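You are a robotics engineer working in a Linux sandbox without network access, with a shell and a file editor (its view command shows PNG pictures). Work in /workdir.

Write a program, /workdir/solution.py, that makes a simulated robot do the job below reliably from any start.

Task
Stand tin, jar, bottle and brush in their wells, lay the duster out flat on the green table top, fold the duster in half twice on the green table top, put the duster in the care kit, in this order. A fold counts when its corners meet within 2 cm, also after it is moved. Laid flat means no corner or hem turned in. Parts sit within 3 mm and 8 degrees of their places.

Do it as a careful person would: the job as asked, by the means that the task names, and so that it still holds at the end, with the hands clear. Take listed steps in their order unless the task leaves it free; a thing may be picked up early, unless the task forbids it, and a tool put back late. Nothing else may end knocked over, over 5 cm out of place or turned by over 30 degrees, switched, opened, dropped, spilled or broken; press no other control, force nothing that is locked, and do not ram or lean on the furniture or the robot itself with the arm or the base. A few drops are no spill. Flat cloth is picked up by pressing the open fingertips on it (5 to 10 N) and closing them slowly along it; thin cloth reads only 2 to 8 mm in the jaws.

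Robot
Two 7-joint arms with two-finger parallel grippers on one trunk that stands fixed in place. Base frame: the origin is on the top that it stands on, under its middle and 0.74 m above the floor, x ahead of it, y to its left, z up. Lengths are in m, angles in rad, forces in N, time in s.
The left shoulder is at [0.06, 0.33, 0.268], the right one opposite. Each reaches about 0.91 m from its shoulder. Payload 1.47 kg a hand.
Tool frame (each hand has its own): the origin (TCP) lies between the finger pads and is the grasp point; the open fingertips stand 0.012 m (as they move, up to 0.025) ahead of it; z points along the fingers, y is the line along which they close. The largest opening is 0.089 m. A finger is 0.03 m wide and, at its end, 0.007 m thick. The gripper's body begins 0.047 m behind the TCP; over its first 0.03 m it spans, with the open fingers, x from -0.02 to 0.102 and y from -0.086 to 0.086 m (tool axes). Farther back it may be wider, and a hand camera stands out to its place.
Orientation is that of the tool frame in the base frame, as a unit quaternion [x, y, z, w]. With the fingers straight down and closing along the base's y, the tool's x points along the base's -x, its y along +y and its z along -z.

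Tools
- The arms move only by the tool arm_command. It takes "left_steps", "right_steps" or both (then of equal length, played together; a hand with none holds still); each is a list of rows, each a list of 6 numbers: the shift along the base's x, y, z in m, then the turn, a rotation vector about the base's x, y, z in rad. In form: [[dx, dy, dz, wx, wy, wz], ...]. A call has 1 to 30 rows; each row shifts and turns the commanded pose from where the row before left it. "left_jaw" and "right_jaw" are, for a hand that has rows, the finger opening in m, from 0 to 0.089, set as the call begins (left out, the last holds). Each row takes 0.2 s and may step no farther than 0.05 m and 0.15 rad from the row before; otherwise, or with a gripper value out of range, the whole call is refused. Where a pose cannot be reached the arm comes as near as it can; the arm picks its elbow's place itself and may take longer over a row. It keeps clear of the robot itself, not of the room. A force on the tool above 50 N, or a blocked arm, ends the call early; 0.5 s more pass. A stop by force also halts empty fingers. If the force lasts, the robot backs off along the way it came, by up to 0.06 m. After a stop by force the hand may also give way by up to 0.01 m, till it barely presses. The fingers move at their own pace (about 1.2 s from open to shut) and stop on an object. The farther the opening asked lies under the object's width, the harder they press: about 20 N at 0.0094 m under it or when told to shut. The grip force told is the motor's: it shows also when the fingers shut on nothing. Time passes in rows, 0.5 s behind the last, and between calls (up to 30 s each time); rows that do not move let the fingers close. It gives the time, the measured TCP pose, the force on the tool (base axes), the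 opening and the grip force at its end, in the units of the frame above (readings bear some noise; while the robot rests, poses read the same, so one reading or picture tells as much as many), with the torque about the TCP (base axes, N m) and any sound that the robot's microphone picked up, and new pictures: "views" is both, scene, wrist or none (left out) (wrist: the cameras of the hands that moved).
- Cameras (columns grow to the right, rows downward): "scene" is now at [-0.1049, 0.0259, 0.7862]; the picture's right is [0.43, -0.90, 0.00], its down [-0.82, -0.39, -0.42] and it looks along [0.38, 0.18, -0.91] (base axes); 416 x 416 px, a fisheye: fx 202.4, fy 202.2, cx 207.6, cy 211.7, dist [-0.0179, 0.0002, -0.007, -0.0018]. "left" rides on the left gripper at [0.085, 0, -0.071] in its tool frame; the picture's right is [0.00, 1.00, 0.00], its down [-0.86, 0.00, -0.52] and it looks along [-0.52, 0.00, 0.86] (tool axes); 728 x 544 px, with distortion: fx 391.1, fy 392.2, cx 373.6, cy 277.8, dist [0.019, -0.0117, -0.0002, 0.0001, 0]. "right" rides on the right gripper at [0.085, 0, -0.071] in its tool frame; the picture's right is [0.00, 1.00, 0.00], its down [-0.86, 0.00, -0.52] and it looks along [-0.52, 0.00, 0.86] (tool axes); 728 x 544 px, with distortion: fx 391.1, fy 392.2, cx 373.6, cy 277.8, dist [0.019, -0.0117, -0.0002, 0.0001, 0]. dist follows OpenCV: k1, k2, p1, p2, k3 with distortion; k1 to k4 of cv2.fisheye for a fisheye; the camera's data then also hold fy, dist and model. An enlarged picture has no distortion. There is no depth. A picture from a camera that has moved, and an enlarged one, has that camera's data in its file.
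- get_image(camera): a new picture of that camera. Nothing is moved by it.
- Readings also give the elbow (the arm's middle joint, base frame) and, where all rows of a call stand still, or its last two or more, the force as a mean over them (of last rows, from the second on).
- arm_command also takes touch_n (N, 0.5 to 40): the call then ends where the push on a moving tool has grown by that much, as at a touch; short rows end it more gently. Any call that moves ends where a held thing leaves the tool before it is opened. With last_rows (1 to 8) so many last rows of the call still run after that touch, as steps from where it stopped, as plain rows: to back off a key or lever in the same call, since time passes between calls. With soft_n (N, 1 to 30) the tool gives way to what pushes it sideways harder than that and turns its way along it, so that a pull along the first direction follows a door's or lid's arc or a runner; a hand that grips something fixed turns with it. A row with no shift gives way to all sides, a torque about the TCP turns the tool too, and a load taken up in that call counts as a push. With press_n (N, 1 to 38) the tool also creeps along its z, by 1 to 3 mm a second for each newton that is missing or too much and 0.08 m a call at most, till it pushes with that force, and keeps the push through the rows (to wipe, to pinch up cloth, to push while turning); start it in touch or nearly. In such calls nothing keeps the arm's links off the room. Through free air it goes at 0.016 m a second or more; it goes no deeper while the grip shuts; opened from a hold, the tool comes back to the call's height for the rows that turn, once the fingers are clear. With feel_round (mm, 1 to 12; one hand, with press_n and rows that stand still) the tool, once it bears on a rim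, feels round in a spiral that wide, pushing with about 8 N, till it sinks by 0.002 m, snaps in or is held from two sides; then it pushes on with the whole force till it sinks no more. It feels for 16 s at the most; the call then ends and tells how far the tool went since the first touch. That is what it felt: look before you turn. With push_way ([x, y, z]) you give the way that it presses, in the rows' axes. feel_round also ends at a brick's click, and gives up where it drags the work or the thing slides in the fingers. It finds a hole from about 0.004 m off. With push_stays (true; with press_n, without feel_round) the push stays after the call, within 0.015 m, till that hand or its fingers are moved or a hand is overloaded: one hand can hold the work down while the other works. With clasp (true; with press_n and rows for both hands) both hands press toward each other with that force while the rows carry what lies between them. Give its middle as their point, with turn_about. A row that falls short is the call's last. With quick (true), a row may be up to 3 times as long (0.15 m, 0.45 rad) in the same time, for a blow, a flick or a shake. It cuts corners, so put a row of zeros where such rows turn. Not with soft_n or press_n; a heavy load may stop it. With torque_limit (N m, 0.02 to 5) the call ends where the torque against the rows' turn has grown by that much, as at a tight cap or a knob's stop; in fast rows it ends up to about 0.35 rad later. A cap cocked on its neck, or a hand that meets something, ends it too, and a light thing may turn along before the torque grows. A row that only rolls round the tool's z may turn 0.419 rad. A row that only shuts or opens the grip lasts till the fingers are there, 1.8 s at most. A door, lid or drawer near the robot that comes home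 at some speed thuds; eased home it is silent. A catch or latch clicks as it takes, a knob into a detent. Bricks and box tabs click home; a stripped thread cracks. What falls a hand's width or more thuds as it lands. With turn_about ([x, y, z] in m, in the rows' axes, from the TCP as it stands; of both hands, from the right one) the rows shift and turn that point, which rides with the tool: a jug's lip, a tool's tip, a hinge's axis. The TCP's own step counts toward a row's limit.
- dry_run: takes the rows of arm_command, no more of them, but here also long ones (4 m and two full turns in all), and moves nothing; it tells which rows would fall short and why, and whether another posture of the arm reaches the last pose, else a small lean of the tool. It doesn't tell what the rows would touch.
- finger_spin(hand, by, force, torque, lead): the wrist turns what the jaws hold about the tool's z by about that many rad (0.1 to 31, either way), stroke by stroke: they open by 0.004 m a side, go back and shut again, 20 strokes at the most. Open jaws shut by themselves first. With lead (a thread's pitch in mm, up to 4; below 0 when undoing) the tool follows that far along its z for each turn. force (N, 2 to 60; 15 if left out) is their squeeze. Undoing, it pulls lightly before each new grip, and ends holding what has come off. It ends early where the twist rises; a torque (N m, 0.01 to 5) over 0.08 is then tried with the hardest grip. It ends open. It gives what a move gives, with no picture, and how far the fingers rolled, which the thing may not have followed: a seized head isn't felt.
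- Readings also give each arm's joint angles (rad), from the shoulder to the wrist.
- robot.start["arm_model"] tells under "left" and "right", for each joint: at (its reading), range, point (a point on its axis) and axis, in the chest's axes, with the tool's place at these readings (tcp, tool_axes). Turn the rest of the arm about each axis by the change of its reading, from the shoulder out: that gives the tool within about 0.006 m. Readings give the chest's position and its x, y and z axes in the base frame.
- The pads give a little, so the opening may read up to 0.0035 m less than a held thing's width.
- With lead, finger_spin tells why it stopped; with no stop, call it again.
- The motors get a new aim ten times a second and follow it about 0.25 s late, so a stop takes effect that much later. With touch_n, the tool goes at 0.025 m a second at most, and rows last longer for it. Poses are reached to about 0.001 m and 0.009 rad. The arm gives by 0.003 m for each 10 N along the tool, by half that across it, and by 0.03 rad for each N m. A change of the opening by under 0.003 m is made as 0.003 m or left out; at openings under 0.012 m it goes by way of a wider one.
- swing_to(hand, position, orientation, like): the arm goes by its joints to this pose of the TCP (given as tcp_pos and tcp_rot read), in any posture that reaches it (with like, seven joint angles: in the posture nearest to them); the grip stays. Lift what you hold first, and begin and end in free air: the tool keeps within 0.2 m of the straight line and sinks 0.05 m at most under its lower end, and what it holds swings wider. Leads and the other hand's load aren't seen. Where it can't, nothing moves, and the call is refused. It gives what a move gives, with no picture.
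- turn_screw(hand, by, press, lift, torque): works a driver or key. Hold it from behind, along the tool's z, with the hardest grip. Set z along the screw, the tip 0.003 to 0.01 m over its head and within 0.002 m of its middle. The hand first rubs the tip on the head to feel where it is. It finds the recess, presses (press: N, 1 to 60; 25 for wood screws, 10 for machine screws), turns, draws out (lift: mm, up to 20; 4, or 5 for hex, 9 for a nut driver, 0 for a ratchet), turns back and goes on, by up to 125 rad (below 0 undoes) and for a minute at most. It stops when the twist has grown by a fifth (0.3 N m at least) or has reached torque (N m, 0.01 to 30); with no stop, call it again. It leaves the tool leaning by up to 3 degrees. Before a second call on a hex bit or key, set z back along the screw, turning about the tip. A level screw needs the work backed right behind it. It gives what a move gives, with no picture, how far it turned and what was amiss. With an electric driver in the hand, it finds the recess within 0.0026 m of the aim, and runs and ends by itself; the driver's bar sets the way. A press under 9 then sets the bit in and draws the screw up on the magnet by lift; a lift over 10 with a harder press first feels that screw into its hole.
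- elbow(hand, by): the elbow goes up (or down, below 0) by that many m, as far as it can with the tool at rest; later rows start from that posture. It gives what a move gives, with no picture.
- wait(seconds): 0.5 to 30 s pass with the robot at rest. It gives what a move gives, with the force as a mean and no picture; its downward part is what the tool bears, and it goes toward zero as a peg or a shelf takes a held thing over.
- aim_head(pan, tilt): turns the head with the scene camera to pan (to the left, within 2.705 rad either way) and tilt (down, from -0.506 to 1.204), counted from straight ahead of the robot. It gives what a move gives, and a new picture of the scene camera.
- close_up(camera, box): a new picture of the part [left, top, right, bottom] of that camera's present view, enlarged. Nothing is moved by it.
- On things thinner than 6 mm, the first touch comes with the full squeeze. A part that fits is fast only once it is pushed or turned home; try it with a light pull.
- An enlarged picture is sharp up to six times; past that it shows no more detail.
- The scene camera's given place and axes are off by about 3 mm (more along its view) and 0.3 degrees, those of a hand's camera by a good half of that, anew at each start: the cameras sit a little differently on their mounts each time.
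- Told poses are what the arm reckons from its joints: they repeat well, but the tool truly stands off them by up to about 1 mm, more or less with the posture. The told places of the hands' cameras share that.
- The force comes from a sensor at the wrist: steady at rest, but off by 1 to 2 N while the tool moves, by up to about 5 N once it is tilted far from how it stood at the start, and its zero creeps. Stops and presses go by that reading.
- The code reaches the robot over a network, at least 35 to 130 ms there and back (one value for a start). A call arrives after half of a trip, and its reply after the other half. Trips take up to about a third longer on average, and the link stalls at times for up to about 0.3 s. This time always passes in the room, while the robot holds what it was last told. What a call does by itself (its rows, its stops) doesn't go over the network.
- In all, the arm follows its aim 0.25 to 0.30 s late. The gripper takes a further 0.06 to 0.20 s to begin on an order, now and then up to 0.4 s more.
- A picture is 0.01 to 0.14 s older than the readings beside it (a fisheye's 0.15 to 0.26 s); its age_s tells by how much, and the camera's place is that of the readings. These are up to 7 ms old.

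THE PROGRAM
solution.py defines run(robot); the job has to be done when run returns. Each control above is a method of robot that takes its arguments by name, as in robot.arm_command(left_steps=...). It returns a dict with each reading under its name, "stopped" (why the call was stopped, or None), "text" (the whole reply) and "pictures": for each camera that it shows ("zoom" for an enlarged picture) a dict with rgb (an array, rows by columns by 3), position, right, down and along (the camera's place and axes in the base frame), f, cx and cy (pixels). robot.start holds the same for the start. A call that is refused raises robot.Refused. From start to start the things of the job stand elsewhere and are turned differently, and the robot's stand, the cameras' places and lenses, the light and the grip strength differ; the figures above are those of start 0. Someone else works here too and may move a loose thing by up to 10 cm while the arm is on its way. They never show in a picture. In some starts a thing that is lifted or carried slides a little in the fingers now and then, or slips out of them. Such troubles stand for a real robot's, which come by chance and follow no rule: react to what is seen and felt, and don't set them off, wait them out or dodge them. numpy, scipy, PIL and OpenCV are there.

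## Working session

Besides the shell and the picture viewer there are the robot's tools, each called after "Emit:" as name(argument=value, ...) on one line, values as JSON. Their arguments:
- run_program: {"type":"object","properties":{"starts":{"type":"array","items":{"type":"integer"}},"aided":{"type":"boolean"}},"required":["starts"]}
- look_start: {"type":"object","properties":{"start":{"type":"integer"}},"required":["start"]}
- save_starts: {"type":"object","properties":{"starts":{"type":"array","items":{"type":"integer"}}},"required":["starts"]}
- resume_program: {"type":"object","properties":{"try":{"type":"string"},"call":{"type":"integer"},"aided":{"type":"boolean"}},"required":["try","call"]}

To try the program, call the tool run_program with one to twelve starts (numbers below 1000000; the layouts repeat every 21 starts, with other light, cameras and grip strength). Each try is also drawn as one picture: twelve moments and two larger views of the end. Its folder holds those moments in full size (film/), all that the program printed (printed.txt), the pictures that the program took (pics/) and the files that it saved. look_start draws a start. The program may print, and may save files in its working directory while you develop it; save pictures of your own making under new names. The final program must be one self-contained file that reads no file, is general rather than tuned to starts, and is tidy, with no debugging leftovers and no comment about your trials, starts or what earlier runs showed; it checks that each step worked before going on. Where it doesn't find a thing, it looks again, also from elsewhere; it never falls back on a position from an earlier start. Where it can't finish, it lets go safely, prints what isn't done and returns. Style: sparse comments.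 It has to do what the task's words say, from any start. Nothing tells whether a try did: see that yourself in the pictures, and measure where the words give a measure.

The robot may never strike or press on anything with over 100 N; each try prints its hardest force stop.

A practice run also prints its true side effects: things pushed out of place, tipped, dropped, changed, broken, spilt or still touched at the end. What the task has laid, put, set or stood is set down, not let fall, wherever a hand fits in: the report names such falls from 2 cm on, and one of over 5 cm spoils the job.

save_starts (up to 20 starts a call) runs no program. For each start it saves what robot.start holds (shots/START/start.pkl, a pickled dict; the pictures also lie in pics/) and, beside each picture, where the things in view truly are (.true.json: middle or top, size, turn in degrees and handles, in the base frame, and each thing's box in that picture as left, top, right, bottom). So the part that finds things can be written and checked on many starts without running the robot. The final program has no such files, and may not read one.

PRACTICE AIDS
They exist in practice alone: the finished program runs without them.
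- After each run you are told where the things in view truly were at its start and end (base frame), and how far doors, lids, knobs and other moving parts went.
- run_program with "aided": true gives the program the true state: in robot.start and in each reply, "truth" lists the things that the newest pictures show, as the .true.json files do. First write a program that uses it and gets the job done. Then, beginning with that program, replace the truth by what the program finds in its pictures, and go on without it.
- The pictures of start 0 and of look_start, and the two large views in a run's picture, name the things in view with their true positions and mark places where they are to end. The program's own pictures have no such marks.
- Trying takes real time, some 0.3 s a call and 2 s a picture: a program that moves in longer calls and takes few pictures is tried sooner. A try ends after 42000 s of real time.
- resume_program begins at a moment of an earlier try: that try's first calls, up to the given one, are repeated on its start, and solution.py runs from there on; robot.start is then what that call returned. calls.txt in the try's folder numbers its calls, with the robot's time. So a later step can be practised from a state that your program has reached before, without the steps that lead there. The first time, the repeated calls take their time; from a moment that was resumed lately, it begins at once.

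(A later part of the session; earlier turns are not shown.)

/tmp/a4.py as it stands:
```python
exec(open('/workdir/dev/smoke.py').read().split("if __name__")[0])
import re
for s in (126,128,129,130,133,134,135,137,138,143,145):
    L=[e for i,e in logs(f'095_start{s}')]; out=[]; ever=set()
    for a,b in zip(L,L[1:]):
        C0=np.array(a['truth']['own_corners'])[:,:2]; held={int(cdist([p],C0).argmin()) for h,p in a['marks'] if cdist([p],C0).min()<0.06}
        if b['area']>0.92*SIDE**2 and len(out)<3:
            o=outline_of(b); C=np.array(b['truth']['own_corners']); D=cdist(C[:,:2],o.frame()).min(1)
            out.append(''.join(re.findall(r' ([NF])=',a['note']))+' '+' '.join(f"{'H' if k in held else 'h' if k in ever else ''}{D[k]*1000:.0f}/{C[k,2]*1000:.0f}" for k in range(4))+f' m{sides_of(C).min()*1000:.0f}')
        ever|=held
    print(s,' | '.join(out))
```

```bash
cd /workdir && cat src/80_flatten.py src/85_fold.py src/90_run.py
```

```text
# ---------------------------------------------------------------- laying the duster flat

SIGN = {"left": 1, "right": -1}
SPAN, HANG = 0.214, 0.25


def lane(rig):
    """The middle of the free strip of table beside the kit."""
    edge = placed(KIT_HALF * np.array([[1, 1], [1, -1], [-1, 1], [-1, -1]]), rig.kit)[:, 1].max()
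    return max(edge + SIDE / 2 + 0.025, 0.12)


class Grip:
    """A pinch in the midst of the cloth; the ridge that it raises runs along out."""

    force, low, clear, jaw = 9, 0.016, 0.36, 0.06

    def __init__(self, point, yaw):
        self.point, self.yaw, self.out = point, yaw, heading(yaw)

    def approach(self, rig, hand):
        return [level(rig, hand, at(self.point, z), self.yaw, opening)
                for z, opening in ((0.06, self.jaw), (self.low, self.jaw), (0.035, 0.0))]


class Hold(Grip):
    """A pinch across a corner. Its ridge keeps the tip from drooping, so that it does not land tucked under."""

    force, low, clear, jaw = 8, 0.008, 0.2, 0.046

    def __init__(self, corner, flip):
        depth = np.interp(np.degrees(corner.angle), [50, 90, 140], [0.048, 0.041, 0.03])
        super().__init__(corner.point + depth * corner.inward, angle_of(-corner.inward) + flip * np.pi)
        self.out = -corner.inward


def holds_at(corner):
    return [Hold(corner, flip) for flip in (0, 1)]


class Lay:
    """The way of two hands that hang the cloth from a corner each and draw it onto the table, the same face up.
    Toward the robot it is drawn in over the table's far edge, which turns out what is tucked under."""

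    def __init__(self, rig, corners):
        across = corners["left"].point - corners["right"].point
        self.rig, self.width = rig, norm(across)
        self.centre, self.turn = corners["right"].point + across / 2, wrap(np.pi / 2 - angle_of(across))
        self.way = np.sign(sum(corner.inward for corner in corners.values()) @ perp(across))
        self.hang, self.end = (HANG, rig.table[1] - 0.07) if self.way > 0 else (rig.table[1] - 0.06, rig.table[1] - 0.265)

    def out(self, hand):
        return unit([self.way, SIGN[hand]])

    def pose(self, hand, hold, share, centre, z, span):
        change = self.turn + wrap(angle_of(self.out(hand)) - angle_of(hold.out) - self.turn)
        point = centre + SIGN[hand] * span / 2 * heading(np.pi / 2 - (1 - share) * self.turn)
        return (leaning if z > 0.05 else level)(self.rig, hand, at(point, z), hold.yaw + share * change)

    def lift(self, hand, hold):
        hang, span = np.array([self.hang, lane(self.rig)]), np.clip(self.width - 0.095, 0.1, 0.2)
        return [self.pose(hand, hold, share, self.centre + (hang - self.centre) * share ** 2, z, span)
                for share, z in ((0.1, 0.17), (0.55, 0.27), (1, 0.3))]

    def draw(self, hand, hold, span, wipe):
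        edge = self.rig.table[1]
        path = ((edge + 0.015, 0.29), (edge + 0.015, 0.14), (edge - 0.1, 0.045)) if wipe else ((self.hang, 0.26),)
        return [self.pose(hand, hold, 1, np.array([x, lane(self.rig)]), z, span)
                for x, z in path + ((self.end + 0.012 * self.way, 0.03), (self.end, 0.008))]

    def errand(self, hand, hold):
        poses = hold.approach(self.rig, hand) + self.lift(hand, hold) + self.draw(hand, hold, SPAN, self.way < 0)
        aside = at(0.024 * self.out(hand) + [0.02 * self.way, 0], 0.0)
        poses += [(poses[-1][0] + aside + z * UP, poses[-1][1]) for z in (0.0, 0.08)]
        return Errand(self.rig, hand, poses, hold.jaw, True)


def lays(rig, pair):
    """The ways to lay the cloth from this pair of corners, the best first."""
    choices = [dict(zip(HANDS, pair[::order])) for order in (1, -1)]
    for lay, corners in sorted(((Lay(rig, corners), corners) for corners in choices), key=lambda c: abs(c[0].turn) + 0.6 * c[0].way):
        if abs(lay.turn) < 2.3:
            options = [[(hold, lay.errand(hand, hold)) for hold in holds_at(corners[hand])] for hand in HANDS]
            for (left, first), (right, second) in itertools.product(*options):
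                yield lay, dict(zip(HANDS, (left, right))), [first, second]


def spread(rig, pair):
    """Hang the cloth from two corners and draw it onto the table. False if the hands cannot get at them."""
    for lay, holds, errands in lays(rig, pair):
        if get_ready(rig, errands):
            break
    else:
        return False
    print('lay', lay.way, lay.way, round(lay.turn, 2), f'{np.degrees(lay.turn):.0f}')
    take_up(rig, errands, Hold.force)
    convey(rig, *stops_of(errands)[3:7])
    span = tighten(rig, norm(holds["left"].point - holds["right"].point) - 0.025, SPAN)
    wipe = lay.way < 0 and all(holding(rig, hand) for hand in HANDS) and any(firm(rig, hand) for hand in HANDS)
    print('span', round(span, 3), wipe, [(rig.opening(h), rig.state[h + '_finger_force']) for h in HANDS])
    convey(rig, *(dict(zip(HANDS, poses)) for poses in zip(*(lay.draw(hand, holds[hand], span, wipe) for hand in HANDS))))
    unpinch(rig, {hand: lay.out(hand) for hand in HANDS}, Hold.jaw + 0.002, 6, np.array([0.02 * lay.way, 0.0]))
    return True


def draw_out(rig, holds, ways):
    """Hang the cloth from one of these holds and draw it onto the table. False if no hand can get at any."""
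    far, near = rig.table[1] - 0.07, rig.table[1] - 0.33
    for way, hand, hold in itertools.product(ways, HANDS[::-1], holds):
        start, end = (near - 0.03, far) if way > 0 else (far, near)
        yaw = hold.yaw + wrap(angle_of([way, 0]) - angle_of(hold.out))
        poses = hold.approach(rig, hand) + [leaning(rig, hand, at(hold.point, hold.clear), hold.yaw)]
        poses += [leaning(rig, hand, np.array([start, lane(rig), z]), yaw) for z in (0.42, 0.35)]
        poses += [level(rig, hand, np.array([end + t * way, lane(rig), z]), yaw)
                  for t, z in ((0.012, 0.03), (0, 0.008), (0.03, 0.008), (0.03, 0.09))]
        errands = [Errand(rig, hand, poses, hold.jaw)]
        if get_ready(rig, errands):
            take_up(rig, errands, hold.force)
            convey(rig, *stops_of(errands)[3:-2])
            unpinch(rig, {hand: np.array([way, 0.0])}, hold.jaw, 6)
            rig.cloth = np.array([[(far + near) / 2, lane(rig)]])
            return True
    return False


def fetch(rig, outline):
    """Take the cloth wherever the fingers fit, and draw it onto the free part of the table."""
    points = outline.points[outline.depth[outline.mask] > 0.015]
    points = points[points[:, 0] < rig.table[1] - 0.05]
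    picks = points[rig.chance.permutation(len(points))[:24]]
    return any(draw_out(rig, [Grip(point, rig.kit[2] + k * np.pi / 2) for k in range(4)], (1, -1)) for point in picks)


def promise(outline, a, b, held):
    """How likely two corners of the outline are neighbouring corners of the cloth, or lead to them."""
    distance, middle = norm(a.point - b.point), (a.point + b.point) / 2
    fit = np.interp(distance, [0.13, 0.22, SIDE - 0.02, SIDE + 0.012, SIDE + 0.04], [0.0, 0.5, 1.0, 1.0, 0.0])
    again = sum(any(norm(corner.point - point) < 0.07 for point in held) for corner in (a, b))
    if outline.area > 0.9 * SIDE ** 2:
        worth = (1.0, 0.95, 0.85)[again] * np.interp(unit(middle - outline.centre) @ heading(0.8), [0.0, 0.5], [1.0, 0.4])
    else:
        worth = (1.0, 0.9, 0.2)[again]
    return a.quality * b.quality * worth * fit * np.interp(outline.waviness(a, b), [0.008, 0.03], [1.0, 0.7])


def lies_flat(outline, patience):
    if outline.area < 0.98 * SIDE ** 2:
        return False
    widths, play = outline.widths(), 0.0007 * patience
    return widths.min() > max(np.percentile(widths, 80) - 0.007, SIDE - 0.002) - play and outline.shortfalls().max() < 0.005 + play


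def lay_anew(rig, outline, held, one_handed):
    """Hang the cloth from its best corners and lay it down; gives the points where it was let go."""
    if box(KIT_HALF)(local(outline.points, rig.kit)).mean() > 0.3 and fetch(rig, outline):
        return []
    share = outline.area / SIDE ** 2
    pairs = [(promise(outline, *pair, held) * rig.chance.uniform(0.85, 1.0), pair)
             for pair in itertools.combinations(outline.corners, 2)]
    pairs = [pair for score, pair in sorted(pairs, key=lambda entry: -entry[0]) if score > 0]
    if not one_handed and any(spread(rig, pair) for pair in pairs[:5]):
        return [tips(rig, hand)[:2] for hand in HANDS]
    corners = sorted(outline.corners, key=lambda corner: -corner.quality ** 2 * norm(corner.point - outline.centre)
                     * rig.chance.uniform(0.8, 1.0))
    if not any(draw_out(rig, holds_at(corner), (1, -1) if corner.inward[0] < 0 else (-1, 1)) for corner in corners):
        fetch(rig, outline)
    return []


def flatten(rig, anew=False):
    """Gives the outline of the duster, laid flat; with anew it is laid afresh, however it lies."""
    best, stalls, held, near_misses = 0.0, 0, [], 0
    for _ in range(30):
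        try:
            outline = overlook(rig)
            share = outline.area / SIDE ** 2
            if not anew and lies_flat(outline, min(near_misses, 4)):
                return outline
            anew, near_misses = False, near_misses + (share > 0.97)
            best, stalls = (share, 0) if share > best + 0.05 else (best, stalls + 1)
            held = lay_anew(rig, outline, held, share < 0.28 or stalls > 3 and share < 0.6)
            best *= bool(held)
        except Retry as trouble:
            print(trouble)
            release(rig)
    raise GiveUp("the duster is not laid flat")


# ---------------------------------------------------------------- folding and packing

# Ways of the fingertips that lay hanging cloth down, as (distance before the end, height).
LANDING = ((0.2, 0.16), (0.2, 0.142), (0.12, 0.115), (0.01, 0.011), (0, 0.009))
SHORT_LANDING = ((0.18, 0.145), (0.18, 0.125), (0.1, 0.098), (0.01, 0.013), (0, 0.011))
OVER_RIM = ((0.14, 0.2), (0.14, 0.085), (0.085, 0.07), (-0.015, 0.035), (0, 0.016))


class Sling:
    """Two hands that pinch the cloth up at the ends of a line and carry it, hanging from that line."""

    def __init__(self, rig, left, right, top, jaw):
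        self.rig, self.top, self.jaw = rig, top, jaw
        self.centre, self.span, self.yaw = (left + right) / 2, norm(left - right) - 0.036, angle_of(left - right)

    def pitches(self, centre, yaw):
        """Leans that suit the reach there and keep the wrists apart."""
        outs = [SIGN[hand] * heading(yaw) for hand in HANDS]
        pitches = np.array([pitch_for(self.rig, hand, at(centre + self.span / 2 * out, 0.0), angle_of(out))
                            for hand, out in zip(HANDS, outs)])
        return pitches - max(0.0, pitches.sum() + 5 * (0.15 - self.span)) / 2

    def errands(self, pitches, stops):
        """Over the cloth, down to it, and on through these stops (centre, yaw, height) as one rigid pair."""
        def pose(sign, pitch, centre, yaw, z, opening=0.0):
            out = sign * heading(yaw)
            return tip_pose(at(centre + (self.span / 2 - 0.001 * (not opening)) * out, z), down(angle_of(out), pitch), opening)

        stops = [(self.centre, self.yaw, *level) for level in ((0.06, self.jaw), (self.top, self.jaw), (0.04,))] + stops
        return [Errand(self.rig, hand, [pose(SIGN[hand], pitch, *stop) for stop in stops], self.jaw, True)
                for hand, pitch in zip(HANDS, pitches)]

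    def plan(self, end, way, landing, clear=0.16):
        """Errands that draw the cloth down along a way to an end, or None if the arms cannot play them."""
        yaw, start = angle_of(perp(way) * np.sign(way[0])), end - landing[0][0] * way
        turn = wrap(yaw - self.yaw)
        stops = [(self.centre + t * (start - self.centre), self.yaw + t * turn, clear)
                 for t in np.linspace(0, 1, 2 + int(abs(turn) / 0.2))]
        stops += [(end - t * way, yaw, z) for t, z in landing + ((-0.025, 0.03),)]
        first, last = self.pitches(self.centre, self.yaw), self.pitches(end, yaw)
        leans = [first + t * (last - first) for t in (0.0, 0.5, 1.0)[:1 + 2 * (norm(last - first) > 0.05)]]
        options = (self.errands(pitches, stops) for pitches in leans + [first + t * np.array([1, -1]) for t in (0.12, 0.24, -0.12)])
        return next((errands for errands in options if rehearse(self.rig, errands)), None)


def slings(rig, ends, top, jaw):
    ends = sorted(ends, key=lambda point: -point[1])
    return [Sling(rig, *ends[::order], top, jaw) for order in (1, -1) if order > 0 or abs(unit(ends[0] - ends[1])[1]) < 0.6]


def midlines(outline):
    """The two lines that halve the outline, each by its ends."""
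    quad = outline.frame()
    middles = (quad + np.roll(quad, -1, 0)) / 2
    return [outline.chord(middles[k], middles[k + 2]) for k in (0, 1)]


def beside_kit(rig, x, way, half, least):
    """Where to end a landing along a way, for cloth of this half width to come to lie around x, clear of the kit."""
    swept = np.array([t * way + s * perp(way) for t in np.linspace(-0.22, 0.03, 9) for s in np.linspace(-half, half, 9)])
    ends = (np.array([x, y]) + 0.06 * way for y in np.arange(least, 0.6, 0.005))
    return next(end for end in ends if not box(KIT_HALF + 0.015)(local(end + swept, rig.kit)).any())


def tip_over(rig, way, reach):
    """Open the fingers and tip the ridge that they held over, the way they went."""
    sweep = ((0, 0), (0, 0), (0.25, 0.002), (0.5, 0.005), (0.75, 0.01), (1, 0.02), (1, 0.05), (1, 0.1))
    rig.glide({hand: [(rig.aims[hand][0] + at(t * reach * way, z), rig.aims[hand][1]) for t, z in sweep] for hand in HANDS},
              {hand: 0.035 for hand in HANDS})


def hang_and_lay(rig, errands, outline, way, force, reach):
    """False if the hands cannot get at the cloth."""
    if not errands or not get_ready(rig, errands):
        return False
    check_unmoved(rig, HANDS[:1], outline)
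    take_up(rig, errands, force, tries=2)
    if play(rig, *stops_of(errands)[3:-1], step=0.02)["stopped"]:
        raise Retry("the duster slipped from the fingers")
    rig.cloth = np.mean([tips(rig, hand)[:2] for hand in HANDS], 0)[None] - 0.055 * way
    tip_over(rig, way, reach)
    return True


def second_folds(rig, ends):
    for sling, sense in itertools.product(slings(rig, ends, 0.011, 0.075), rig.chance.permutation([1, -1])):
        way = np.array([sense, 0.0])
        yield sling.plan(beside_kit(rig, 0.42, way, SIDE / 4, 0.06), way, SHORT_LANDING, 0.145), way


def fold_once(rig, outline):
    """Lift the flat cloth by the ends of its middle line and lay it down aslant, where both hands reach across it."""
    lines = sorted(midlines(outline), key=lambda ends: abs(ends[0, 0] - ends[1, 0]))
    for ends, slant, sense, back in itertools.product(lines, (-0.75, -0.55, -0.9, -0.35, 0.9), (-1, 1), (0.175, 0.23)):
        way = sense * heading(slant)
        end = beside_kit(rig, rig.table[1] - back, way, SIDE / 2, 0.1)
        if any(errands for errands, _ in second_folds(rig, [end + 0.015 * way, end - 0.13 * way])) and any(
                hang_and_lay(rig, sling.plan(end, way, LANDING), outline, way, 5, 0.025) for sling in slings(rig, ends, 0.008, 0.04)):
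            return way
    raise Retry("the hands cannot get at the duster's middle line")


def fold_again(rig, outline):
    """The same across the strip; gives the way to the new spine."""
    for errands, way in second_folds(rig, min(midlines(outline), key=lambda ends: norm(ends[0] - ends[1]))):
        if hang_and_lay(rig, errands, outline, way, 7, 0.0):
            return way
    raise Retry("the hands cannot get at the middle of the strip")


def packings(rig, point, ahead, jaw):
    """Errands that lift the folded cloth by a ridge behind its spine and draw it in over the tray's rim."""
    tray, found = placed(TRAY, rig.kit), []
    for hand, quarter, flip in itertools.product(HANDS, (1, 2, 3), (1, -1)):
        way, yaw = heading(rig.kit[2] + quarter * np.pi / 2), angle_of(ahead) + flip * np.pi / 2
        turn, end = wrap(angle_of(way) - angle_of(ahead)), tray + (0.06 - jaw) * way
        for turn in [turn] + [turn - 2 * np.pi * np.sign(turn)] * (abs(turn) > 2):
            leans = [pitch_for(rig, hand, at(spot, 0.0), angle) for spot, angle in ((point, yaw), (end, yaw + turn))]
            for pitch in {round(0.5 * sum(leans), 1), 0.0}:
                stops = [(point, 0, *level) for level in ((0.06, jaw), (0.014, jaw), (0.04,))]
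                stops += [(point + t * (end - OVER_RIM[0][0] * way - point), t, OVER_RIM[0][1]) for t in np.linspace(0, 1, 4)]
                stops += [(end - t * way, 1, z) for t, z in OVER_RIM[1:]]
                stops += [(end + jaw / 2 * way, 1, z, jaw) for z in (0.014, 0.115)]
                poses = [tip_pose(at(spot, z), down(yaw + t * turn, pitch), *opening) for spot, t, z, *opening in stops]
                found.append((abs(pitch) + 0.1 * abs(turn) + rig.chance.uniform(0, 0.1), Errand(rig, hand, poses, jaw), way))
    return [entry[1:] for entry in sorted(found, key=lambda entry: entry[0])]


def pack(rig, outline, spine, jaw=0.075):
    back, front = sorted(max(midlines(outline), key=lambda ends: abs(unit(ends[1] - ends[0]) @ spine)), key=lambda end: end @ spine)
    ahead = unit(front - back)
    for errand, way in packings(rig, front - (0.024 + jaw / 2) * ahead, ahead, jaw):
        if get_ready(rig, [errand]):
            check_unmoved(rig, [errand.hand], outline)
            take_up(rig, [errand], 9, tries=2)
            if play(rig, *stops_of([errand])[3:-2], step=0.02)["stopped"]:
                raise Retry("the duster slipped from the fingers")
            unpinch(rig, {errand.hand: way}, jaw, 8)
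            rig.cloth = placed(TRAY, rig.kit)[None]
            return
    raise Retry("no hand can take the duster to the kit")


def is_folded(outline, size, play):
    """Whether the outline is a full rectangle of this size; layers that miss each other make it larger."""
    excess = outline.size() - size
    return -0.014 < excess.min() and excess.max() < play and outline.area > 0.88 * np.prod(size)


def persist(rig, step, size, play, *arguments):
    """Do a step on the folded duster, and once more if it fails and leaves the fold as it was."""
    for last in (False, True):
        outline = measure(rig, 0.25 + size[1] / 2)
        if not is_folded(outline, size, play):
            raise Retry("the duster's corners do not meet")
        try:
            return step(rig, outline, *arguments)
        except Retry as trouble:
            if last:
                raise
            print(trouble)
            release(rig)


def put_away(rig):
    """Lay the duster flat, fold it twice and pack it; after a poor fold, begin again."""
    for attempt in range(12):
        try:
            outline = flatten(rig, anew=attempt > 0)
            side, play = np.median(outline.widths()), 0.012 + 0.0005 * attempt
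            strip, packet = np.array([side / 2, side]), np.full(2, side / 2)
            fold_once(rig, outline)
            spine = persist(rig, fold_again, strip, play)
            persist(rig, pack, packet, play, spine)
            outline = measure(rig, 0.32)
            if is_folded(outline, packet, play + 0.002) and box(TRAY_HALF + 0.002, TRAY)(local(outline.rim, rig.kit)).all():
                return
            print("the duster does not lie folded in the tray")
        except Retry as trouble:
            print(trouble)
            release(rig)
    raise GiveUp("the duster does not lie folded in the kit")


def run(robot):
    rig = Lookout(robot)
    rig.find_table()
    for item in ITEMS:
        stand(rig, item)
    rig.berth = 0.008
    put_away(rig)
```

```bash
cd /workdir && ls dev runs | head -150 | tr '\n' ' ' && echo && cat dev/harness.py dev/sub.py dev/watch.py
```

```text
dev: __pycache__ a1.py a2.py a3.py a4.py body.py bundle.py colours.py cshow.py ctx.sh edgecol.py exp.py fake.py feas.py find1.py fit1.py flatfit.py fold.py full.py geo.py harness.py kin.py kitmeas.py l.sh lay.py lib.py lshow.py mirror.py mont.py notes.sh old_flatten.txt old_fold.txt old_hands.txt oshow.py pin.py seat1.py smoke.py stats.py sub.py sum.py tr.sh watch.py ws.py x1.py x2.py x3.py x4.py x5.py x6.py y1.py y2.py y3.py zs.py  runs: 003_start0 004_start0 005_start0 006_start0 007_start0 008_start1 008_start10 008_start13 008_start14 008_start17 008_start19 008_start20 008_start29 008_start3 008_start4 008_start7 008_start9 009_start0 010_start0 011_start0 011_start1 011_start17 012_start1 012_start17 012_start19 012_start2 012_start20 012_start7 013_start10 013_start14 013_start19 013_start3 013_start7 013_start9 014_start0 014_start13 014_start2 014_start4 014_start7 014_start8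 015_start2 016_start2 017_start2 018_start2 019_start2 020_start2 021_start2 022_start2 023_start2 024_start2 025_start2 026_start2 027_start2 028_start2 029_start2 030_start2 031_start2 032_start2 033_start2 034_start2 035_start2 036_start2 037_start2 038_start2 039_start2 040_start2 041_start2 042_start2 043_start2 044_start0 044_start1 044_start2 044_start3 045_start1 046_start0 046_start2 046_start3 046_start4 047_start3 047_start4 047_start5 048_start3 048_start4 048_start5 049_start19 049_start4 049_start5 049_start6 050_start4 051_start4 052_start4 053_start2 054_start2 055_start4 
"""Loads the program from src/ and wraps the robot to log and record."""
import glob, pickle, time, sys, os
import numpy as np, cv2
np.set_printoptions(precision=4, suppress=True, linewidth=170)
def source():
    return ''.join(open(f).read() for f in sorted(glob.glob('/workdir/src/*.py')))
def load(ns):
    src=source()
    path=os.path.abspath('prog.py') if '/runs/' in os.getcwd() else '/tmp/prog.py'
    open(path,'w').write(src)
    exec(compile(src,path,'exec'),ns)
class Spy:
    def __init__(s,robot,loud=False):
        s.loud=loud; s.robot=robot; s.Refused=robot.Refused; s.start=dict(robot.start); s.n=0; s.t0=time.time(); s.tag=''; s.truth=s.start.get('truth'); s.last=s.start; s.k=0
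        if 'arm_model' not in s.start:
            s.start['arm_model']=pickle.load(open('/workdir/shots/0/start.pkl','rb'))['arm_model']
        os.makedirs('rec',exist_ok=True)
    def __getattr__(s,name):
        def f(**kw):
            try: r=getattr(s.robot,name)(**kw)
            except s.Refused as e:
                open('trace.txt','a').write(f'   REFUSED {name} {str(e)[:300]}\n'); raise
            s.n+=1; s.last={**s.last,**r}
            if r.get('truth'): s.truth=r['truth']
            extra=[l for l in r['text'].split('\n') if not l.startswith(('clock','left_','right_','chest','head','hardest','stops so','left joints','right joints'))]
            hs=[h for h in('left','right') if h+'_steps' in kw or kw.get('hand')==h]
            opts={k:(round(v,4) if isinstance(v,float) else v) for k,v in kw.items() if k not in('left_steps','right_steps','like','position','orientation','hand','box')}
            msg=f"[{s.n} t={r.get('clock')} {time.time()-s.t0:.0f}s] {name} {opts}"
            for h in hs:
                if h+'_tcp_pos' in r: msg+=f" {h[0].upper()} n={len(kw.get(h+'_steps',[]))} p={r[h+'_tcp_pos']} F={r[h+'_contact_force']} o={r[h+'_opening']}/{r[h+'_finger_force']}"
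            if extra and name not in('get_image','close_up'): msg+='\n      > '+' | '.join(extra).replace("the force on the tool changed by as much as was asked; the commanded pose now lies on the row's line, as far along as the tool got","touch")[:400]
            for c,p in r.get('pictures',{}).items():
                s.k+=1; fn=f'rec/{s.n:03d}_{c}'
                cv2.imwrite(fn+'.png',p['rgb'][...,::-1])
                pickle.dump(({k:v for k,v in p.items() if k!='rgb'},{k:v for k,v in s.last.items() if k not in('pictures','text','arm_model')},s.tag),open(fn+'.pkl','wb'))
                for t in r.get('truth',[]):
                    if t['name']=='duster' and s.tag.startswith('cloth'): msg+=f"\n      cloth {t['own_corners']} open {t['lies_open']} top {t['top_z']} "+str({k:v for k,v in t.items() if k not in('own_corners','lies_open','top_z','name','corners','centre','box')})
            (print(msg,flush=True) if s.loud else 0); open('trace.txt','a').write(msg+'\n'+''.join(f"      q{h[0]} {r.get(h+'_joint angles')}\n" for h in hs))
            return r
        return f
    def thing(s,name):
        return next(t for t in s.truth if name in t['name'])
def rec(fn):
    p,st,tag=pickle.load(open(fn[:-4]+'.pkl','rb')); p['rgb']=np.ascontiguousarray(cv2.imread(fn[:-4]+'.png')[...,::-1]); return p,st,tag
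def quiet(ns):
    def p(*a): open('trace.txt','a').write('## '+' '.join(str(x) for x in a)+'\n')
    ns['print']=p
def sub(f,a,b):
    f=f if f.startswith('/') else '/workdir/'+f
    s=open(f).read(); assert s.count(a)==1,(f,a,s.count(a)); open(f,'w').write(s.replace(a,b))
def between(f,a,b,new):
    f='/workdir/'+f; s=open(f).read(); i=s.index(a); k=s.index(b,i) if b else len(s); open(f,'w').write(s[:i]+new+s[k:])
# wraps the cloth steps to log what they saw and chose
import pickle, os
harness.quiet(globals())
LOG=[]
def _truth(rig):
    try: return rig.robot.thing('duster')
    except Exception: return None
def _wrap():
    G=globals(); o0=G['overlook']
    def overlook(rig,*a,**k):
        o=o0(rig,*a,**k); t=_truth(rig); cam=[c for c in rig.state['pictures']][0]
        LOG.append(dict(kit=rig.kit,table=rig.table,mask=np.packbits(o.mask),grid=(o.grid[0,0],o.mask.shape),pic=f'rec/{rig.robot.n:03d}_{cam}.png',n=rig.robot.n,rim=o.rim,area=o.area,corners=[(c.point,c.inward,c.quality) for c in o.corners],truth=t,marks=[],note=''))
        print(f'look n={rig.robot.n} area {o.area/SIDE**2:.3f} sides',(sides_of(o.quad())*1000).round().astype(int),t and t['lies_open'],((o.shortfalls()*1000).round(),(o.widths().min(1)*1000).round(),(o.widths().max(1)*1000).round()) if o.area>0.9*SIDE**2 else ''); save(); return o
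    G['overlook']=overlook
    p0=G['pinch']
    def pinch(rig,slides,force,*a,**k):
        if LOG: LOG[-1]['marks']+=[(h,tips(rig,h)[:2]) for h in slides]
        r=p0(rig,slides,force,*a,**k); print('pinched n=',rig.robot.n,[rig.opening(h) for h in slides]); note(' '.join(f'{h[0]}{rig.opening(h)*1000:.1f}'+'w'*(rig.state[h+'_finger_force']<12) for h in slides)); return r
    G['pinch']=pinch
    d0=G['spread']
    def spread(rig,*a):
        ok=d0(rig,*a)
        if not ok: note('x')
        return ok
    G['spread']=spread
    t0=G['tighten']
    def tighten(rig,*a):
        s=t0(rig,*a); note(f's{s*1000:.0f}'); return s
    G['tighten']=tighten
_p=print
def print(*a):
    _p(*a)
    if a[0]=='lay': note(('F' if a[1]>0 else 'N')+('=' if a[1]==a[2] else 'f')+a[4])
    elif a[0]=='span': note('W'*bool(a[2])+'!'*(min(v[0] for v in a[3])<0.0004))
    elif isinstance(a[0],Retry): note('['+str(a[0])[4:16]+']')
def note(s):
    if LOG: LOG[-1]['note']+=' '+s; save()
def save(): pickle.dump(LOG,open('log.pkl','wb'))
_wrap()
def start(robot):
    robot=harness.Spy(robot); g=Lookout(robot); return robot,g
def resumed(robot):
    """A rig for a resumed try, with the items in their wells."""
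    import json
    robot,g=start(robot); robot.tag='cloth'; i=int(os.getcwd().split('start')[-1])%21
    f=pickle.load(open(f'/workdir/shots/{i}/start.pkl','rb')); st=g.state; g.state=f; g.find_table(); g.state=st
    T=json.load(open(f'/workdir/shots/{i}/pics/000_scene.true.json')); T=T if isinstance(T,list) else T.get('things',T)
    k=[t for t in T if t['name']=='care kit' and 'centre' in t][0]; g.kit=np.r_[k['centre'][:2],np.radians(k['yaw'])]
    for it in ITEMS: g.filled.add(it.name); g.note(it,upright(placed(it.well,g.kit),g.kit[2],WELL_FLOOR))
    return robot,g
def snap(g,*cams):
    keep=g.state.get('pictures')
    for c in cams: g.call('get_image',camera=c)
    g.state['pictures']=keep
def zoom(g,pt,half=45):
    v=g.look('scene'); u=v.project(np.array(pt)); g.call('close_up',camera='scene',box=[int(u[0]-half),int(u[1]-half),int(u[0]+half),int(u[1]+half)])
def corners(robot): return np.array(robot.thing('duster')['own_corners'])
def true_pair(o,robot,which):
    C=corners(robot)[:,:2]; k=np.argsort(C[:,0]); k=k[:2] if which=='near' else k[2:] if which=='far' else which
    return [min(o.corners,key=lambda c:norm(c.point-C[i])) for i in k]
def meet(robot):
    C=corners(robot); d=cdist(C,C)*1000
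    pairs=min(([d[0,1],d[2,3]],[d[0,3],d[1,2]]),key=max)
    return f'pairs {np.round(pairs).astype(int).tolist()} all {d.max():.0f} top {robot.thing("duster")["top_z"]}'
def check(g,label,h=0.36):
    o=measure(g,h); r=cv2.minAreaRect(o.rim.astype(np.float32))[1]; m=meet(g.robot)
    print(label,'n=',g.robot.n,m,'box',np.round(np.array(r)*1000)); note(m[6:].split(' top')[0].replace(' ','')); return o
def stage(g,label,hands):
    snap(g,'scene'); p=np.mean([tips(g,h) for h in hands],0)
    print(label,np.round(p*1000).astype(int).tolist(),str(np.round((corners(g.robot)-at(p,0))*1000).astype(int).tolist()).replace(' ',''),(sides_of(corners(g.robot))*1000).round(),[round(float(g.aims[h][1][2,0]),2) for h in hands])
def stepwise():
    def hang_and_lay(rig,errands,outline,way,force,reach):
        if not errands or not get_ready(rig,errands): return False
        stage(rig,'over',HANDS); take_up(rig,errands,force,tries=2); stage(rig,'pinch',HANDS); S=stops_of(errands)
        play(rig,*S[3:-5],step=0.02); stage(rig,'hang',HANDS)
        play(rig,*S[-5:-1],step=0.02)
        rig.cloth=np.mean([tips(rig,h)[:2] for h in HANDS],0)[None]-0.055*way; tip_over(rig,way,reach); return True
    globals()['hang_and_lay']=hang_and_lay
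def rel(g,label,pic=False,half=40):
    p=np.mean([tips(g,h) for h in HANDS],0)
    if pic: zoom(g,p*[1,1,0.5]+[-0.02,0,0],half)
    else: snap(g,'scene')
    print(label,np.round(p*1000).astype(int).tolist(),str(np.round((corners(g.robot)-at(p,0))*1000).astype(int).tolist()).replace(' ',''))
def both(g,d,step=0.02,**k):
    play(g,{h:(g.aims[h][0]+d,g.aims[h][1]) for h in HANDS},step=step,**k)
def wzoom(g,hand,pt,half=0.03):
    v=g.look(hand); u=v.project(np.array(pt)); h=half*v.focal[0]/norm(pt-v.eye)
    g.call('close_up',camera=hand,box=[int(max(0,u[0]-h)),int(max(0,u[1]-h)),int(min(727,u[0]+h)),int(min(543,u[1]+h))])
def cs(g,label):
    snap(g,'scene'); C=corners(g.robot); print(label,str(np.round(C*1000).astype(int).tolist()).replace(' ',''),(sides_of(C)*1000).round())
def pair_stops(g,way,path):
    """rigid pair from where it is: (centre xy, z, roll)"""
    mid=np.mean([tips(g,h) for h in HANDS],0); base=g.__dict__.setdefault('base',None) or {h:(g.aims[h][0]-mid,g.aims[h][1]) for h in HANDS}; g.base=base
    S=[]
    for xy,z,roll in path:
        T=turned(at(roll*perp(way),0.0)); S.append({h:(at(np.array(xy),z)+T@base[h][0],T@base[h][1]) for h in HANDS})
    return S
def withdraw(g,jaw=0.02):
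    g.glide({h:[(g.aims[h][0]-d*g.aims[h][1][:,2]+z*UP,g.aims[h][1]) for d,z in ((0,0),(0,0),(0.01,0),(0.02,0),(0.035,0),(0.06,0.01),(0.08,0.03))] for h in HANDS},{h:jaw for h in HANDS})
def wipe_in(g,y,roll=0.55,top=0.17):
    X=g.table[1]; way=np.array([-1.,0]); g.base=None
    S=pair_stops(g,way,[((X+0.015,y),top,roll),((X+0.01,y),0.06,roll),((X-0.05,y),0.03,roll),((X-0.17,y),0.016,roll),((X-0.19,y),0.012,roll)])
    play(g,*S[:2],step=0.02); rel(g,'beyond'); play(g,*S[2:],step=0.02); rel(g,'landed'); withdraw(g); g.cloth=np.array([[X-0.13,y]])
def mm(v): return str(np.round(np.array(v)*1000).astype(int).tolist()).replace(' ','')
def rep(g,label,way=None):
    C=corners(g.robot); D3=cdist(C,C)*1000; D2=cdist(C[:,:2],C[:,:2])*1000
    if D2.max()>150:
        pr=min(([(0,1),(2,3)],[(0,3),(1,2)]),key=lambda p:max(D2[a] for a in p)); s=' '.join(f'{a}{b}:{D2[a,b]:.0f}/{D3[a,b]:.0f}{mm(C[a]-C[b])}' for a,b in pr)
    else: s=f'{D2.max():.0f}/{D3.max():.0f} {mm(C-C.mean(0)*[1,1,0])}'
    print(label,s,'top',g.robot.thing('duster')['top_z']); note(label+' '+s.split(' [')[0][:30]); return C
def seen(g,label,h=0.33):
    o=measure(g,h); rep(g,label+mm(o.size())); return o
```

```bash
cd /workdir && cat dev/a4.py && cat dev/smoke.py && cat dev/y1.py
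```

```text
import sys; sys.path.insert(0,'/workdir/dev')
import harness,traceback,time; harness.load(globals()); exec(open('/workdir/dev/watch.py').read())
exec(open('/workdir/dev/y1.py').read().split('def run')[0].split('\n',2)[2].replace("print('","(lambda *a:0)('").replace('print(label','(lambda *a:0)(label').replace('wzoom(g,hand,at(pt,0.005),half);',''))
def rl(g,label,way):
    snap(g,'scene'); p=np.mean([tips(g,h) for h in HANDS],0); C=corners(g.robot); d=C[:,:2]-p[:2]
    print(label,'back',mm(-d@way),'side',mm(d[:,1]),'z',mm(C[:,2]),round(cdist(C,C).max()*1000))
def run(robot):
    robot,g=resumed(robot); g.berth=0.008; g.cloth=np.array([[0.45,0.12]])
    try:
        overlook(g); o=overlook(g)
        if o.shortfalls().max()>0.014: bend_back(g,o,o.shortfalls().argmax()); o=overlook(g)
        fold_once(g,o); o=seen(g,'F1',0.39)
        for E,way in second_folds(g,min(midlines(o),key=lambda e:norm(e[0]-e[1]))):
            if E and get_ready(g,E): break
        take_up(g,E,7,tries=2); play(g,*stops_of(E)[3:-5],step=0.02); rl(g,'hang',way); y=0.08; g.base=None
        way=np.array([-1.,0]); end=np.array([0.38,y]); C=corners(g.robot); hand=min(HANDS,key=lambda h:norm(tips(g,h)[:2]-C.mean(0)[:2]))
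        go=lambda *P,**k: play(g,*pair_stops(g,way,[(end-t*way,z,0) for t,z in P]),**k)
        go((0.18,0.15),(0.15,0.115),(0.1,0.095),(0.01,0.016),(0,0.012),step=0.02); snap(g,hand); rl(g,'landed',way)
        go((0,0.012),(-0.008,0.014),(-0.016,0.018),(-0.022,0.022),jaws={h:0.05 for h in HANDS}); snap(g,hand); rl(g,'open',way)
        for t,z in ((0.034,0.022),(0.044,0.018),(0.052,0.012),(0.057,0.006)): go((-t,z),step=0.005); snap(g,hand); rl(g,f'{t}',way)
        press(g,HANDS,3); snap(g,hand); rl(g,'pressed',way)
        go((-0.057,0.03),step=0.008); snap(g,hand); go((-0.057,0.09)); g.cloth=(end-0.05*way)[None]; seen(g,'F2')
    except Exception: print('CRASH',traceback.format_exc()[-900:])
import sys; sys.path.insert(0,'/workdir/dev')
import harness,pickle,glob,time,os,collections,numpy as np
src=open('/workdir/dev/fake.py').read().replace('from fit1 import *','')
harness.load(globals()); exec(src)
def outline_of(e):
    if 'mask' in e:
        o,shape=e['grid']; G=np.stack(np.meshgrid(*[np.arange(n)*CELL for n in shape],indexing='ij'),-1)+o
        return Outline(G,np.unpackbits(e['mask'])[:shape[0]*shape[1]].reshape(shape).astype(bool))
    G=plan_grid(e['rim'].mean(0),0.3,CELL); m=np.zeros(G.shape[:2],np.uint8)
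    cv2.fillPoly(m,[((e['rim']-G[0,0])/CELL).round().astype(np.int32)[:,::-1]],1); return Outline(G,m>0)
def square(c,yaw,half=SIDE/2+0.002):
    G=plan_grid(c,0.25,CELL); return Outline(G,box(half)(local(G,np.r_[c,yaw])))
class Kin2(Kin):
    def out(s):
        r=super().out()
        for h in HANDS: r.update({h+'_opening':max(s.o[h],0.0015),h+'_finger_force':20,h+'_contact_force':[0,0,0]})
        return r
def kin2(i):
    g0=rig_for(i); g=Lookout(Kin2(i)); g.table,g.kit,g.things=g0.table,g0.kit,g0.things; g.berth=0.008; g.look=lambda cam:None; return g
def logs(pat): return [(int(d.split('start')[-1])%21,e) for d in sorted(glob.glob('/workdir/runs/'+pat)) if glob.glob(d+'/log.pkl') for e in pickle.load(open(d+'/log.pkl','rb'))]
def terms(g,hand,q,opening,partner):
    arm=g.arms[hand]; upper,lower,tool=arm.spheres(q,opening); moving=np.vstack([upper[5:],lower,tool]); things=list(g.things.values())
    T=dict(wall=g.table[3]-0.005-(moving[:,1]+moving[:,3]).max(),trunk=gap(moving,TRUNK)-0.015,utrunk=gap(upper[5:],TRUNK)-0.032,partner=gap(moving,partner)-0.01,
      tool_arm=gap(tool,partner[:ARM_BEADS])-0.035,arm_tool=gap(moving[:-len(tool)],partner[ARM_BEADS:])-0.035,self=gap(np.vstack([lower[3:],tool]),upper[:9])-0.01,
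      slack=(arm.slack(q)-0.04)/10,far=g.table[1]+0.12-(tool[:,0]+tool[:,3]).max(),things=gap(tool,np.vstack(things))-0.004 if things else 1,
      ground=(tool[:,2]-tool[:,3]*0.9-g.ground(tool)).min()+0.002,low=(lower[:,2]-lower[:,3]).min()-0.05)
    k=min(T,key=T.get); return k,round(float(T[k]),3)
def why(g,stops,q=None,opening=0.01,start=None):
    q=dict(q or {h:g.joints(h) for h in HANDS}); paths=together(start or {h:g.aims[h] for h in stops[0]},*stops); worst=(1,)
    for n,poses in enumerate(zip(*paths.values())):
        for h,pose in zip(paths,poses):
            q[h]=g.arms[h].advance(q[h],*pose)
            if q[h] is None: return ('unreachable',h,n,pose[0].round(3),worst)
        for h in paths:
            k,v=terms(g,h,q[h],opening,g.body(other(h),q[other(h)],opening)); worst=min(worst,(v,k,h,n,tuple(paths[h][n][0].round(3).tolist()),q[h].round(1).tolist() if k=='slack' else ''))
    return worst
def hem(o,n): return sorted(o.corners,key=lambda c:-c.point@np.array(n))[:2]
def why1(g,e):
    out=[]; arm=g.arms[e.hand]
    for q in g.postures(e.hand,*e.poses[0],e.jaw,NOBODY):
        sw=arm.swivel(q); res='ok'
        for k in range(1,len(e.poses)):
            for pose in line(e.poses[k-1],e.poses[k]):
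                q=arm.advance(q,*pose)
                if q is None: res=f'unreach@{k}'; break
                n,v=terms(g,e.hand,q,e.jaw if k<3 else 0.01,NOBODY)
                if v<0: res=f'{n}@{k}'+(str(np.argmin(np.minimum(q-arm.limits[:,0],arm.limits[:,1]-q))) if n=='slack' else ''); break
                if e.hand=='left' and not(abs(q[1])>0.25 and q[3]<2.84): res=f'q@{k}{q[[0,1,3]].round(1)}'; break
            if res!='ok': break
        out.append(f'{sw:.1f}:{res}')
    return ' '.join(out[:3])
def rect(c,yaw,half):
    G=plan_grid(c,0.25,CELL); return Outline(G,box(half)(local(G,np.r_[c,yaw])))
if __name__=='__main__':
    L=iter([e for i,e in logs('049_start4')][:8]+[logs('058_start4')[1][1]])
    def overlook(rig,*a):
        o=outline_of(next(L)); print('look',round(o.area/SIDE**2,2),(o.shortfalls()*1000).round()); return o
    t=time.time()
    try: flatten(kin2(4))
    except StopIteration: print('end')
    print(time.time()-t)
import sys; sys.path.insert(0,'/workdir/dev')
import harness,traceback,time; harness.load(globals()); exec(open('/workdir/dev/watch.py').read())
def show(g,hand,pt,label,half=0.05):
    wzoom(g,hand,at(pt,0.005),half); C=corners(g.robot); print(label,(C*1000).round().astype(int).tolist(),g.opening(hand))
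def bend_back(g,o,k,depth=0.09,z=0.035):
    F=o.frame(); out=unit(F[k]-o.centre); hinge=F[k]-max(o.shortfalls()[k],0.0205)*out
    for hand,flip in itertools.product(HANDS,(1,-1)):
        yaw=angle_of(out)+flip*np.pi/2
        pts=[(0,0.06,0.044),(0,0.007,0.044),(-0.004,0.02,0),(-0.03,0.05,0),(-0.06,0.052,0),(-depth,z,0),(-0.06,0.052,0),(-0.03,0.05,0),(0.002,0.018,0)]
        R=down(yaw,pitch_for(g,hand,at(hinge,0.0),yaw))
        e=Errand(g,hand,[tip_pose(at(hinge+t*out,h),R,w) for t,h,w in pts],0.044)
        if get_ready(g,[e]): break
    else: print('no way'); return
    print('hinge',hinge,out,R[:,2]); S=stops_of([e]); show(g,hand,hinge,'over'); descend(g,S[2]); g.set_jaws({hand:0.005}); g.set_jaws({hand:0.0}); show(g,hand,hinge,'shut')
    play(g,*S[3:7],step=0.02); snap(g,'scene'); print('bent',(corners(g.robot)*1000).round().astype(int).tolist(),g.opening(hand),(tips(g,hand)*1000).round())
    play(g,*S[7:],step=0.02); snap(g,'scene')
    g.set_jaws({hand:0.04}); g.shift(hand,0.06*UP,step=0.02); show(g,hand,hinge,'done')
def run(robot):
    robot,g=resumed(robot); g.cloth=np.array([[0.45,0.12]])
    try:
        overlook(g); o=overlook(g); k=o.shortfalls().argmax(); bend_back(g,o,k)
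        o=overlook(g); cs(g,'end')
    except Exception: print('CRASH',traceback.format_exc()[-900:])
```

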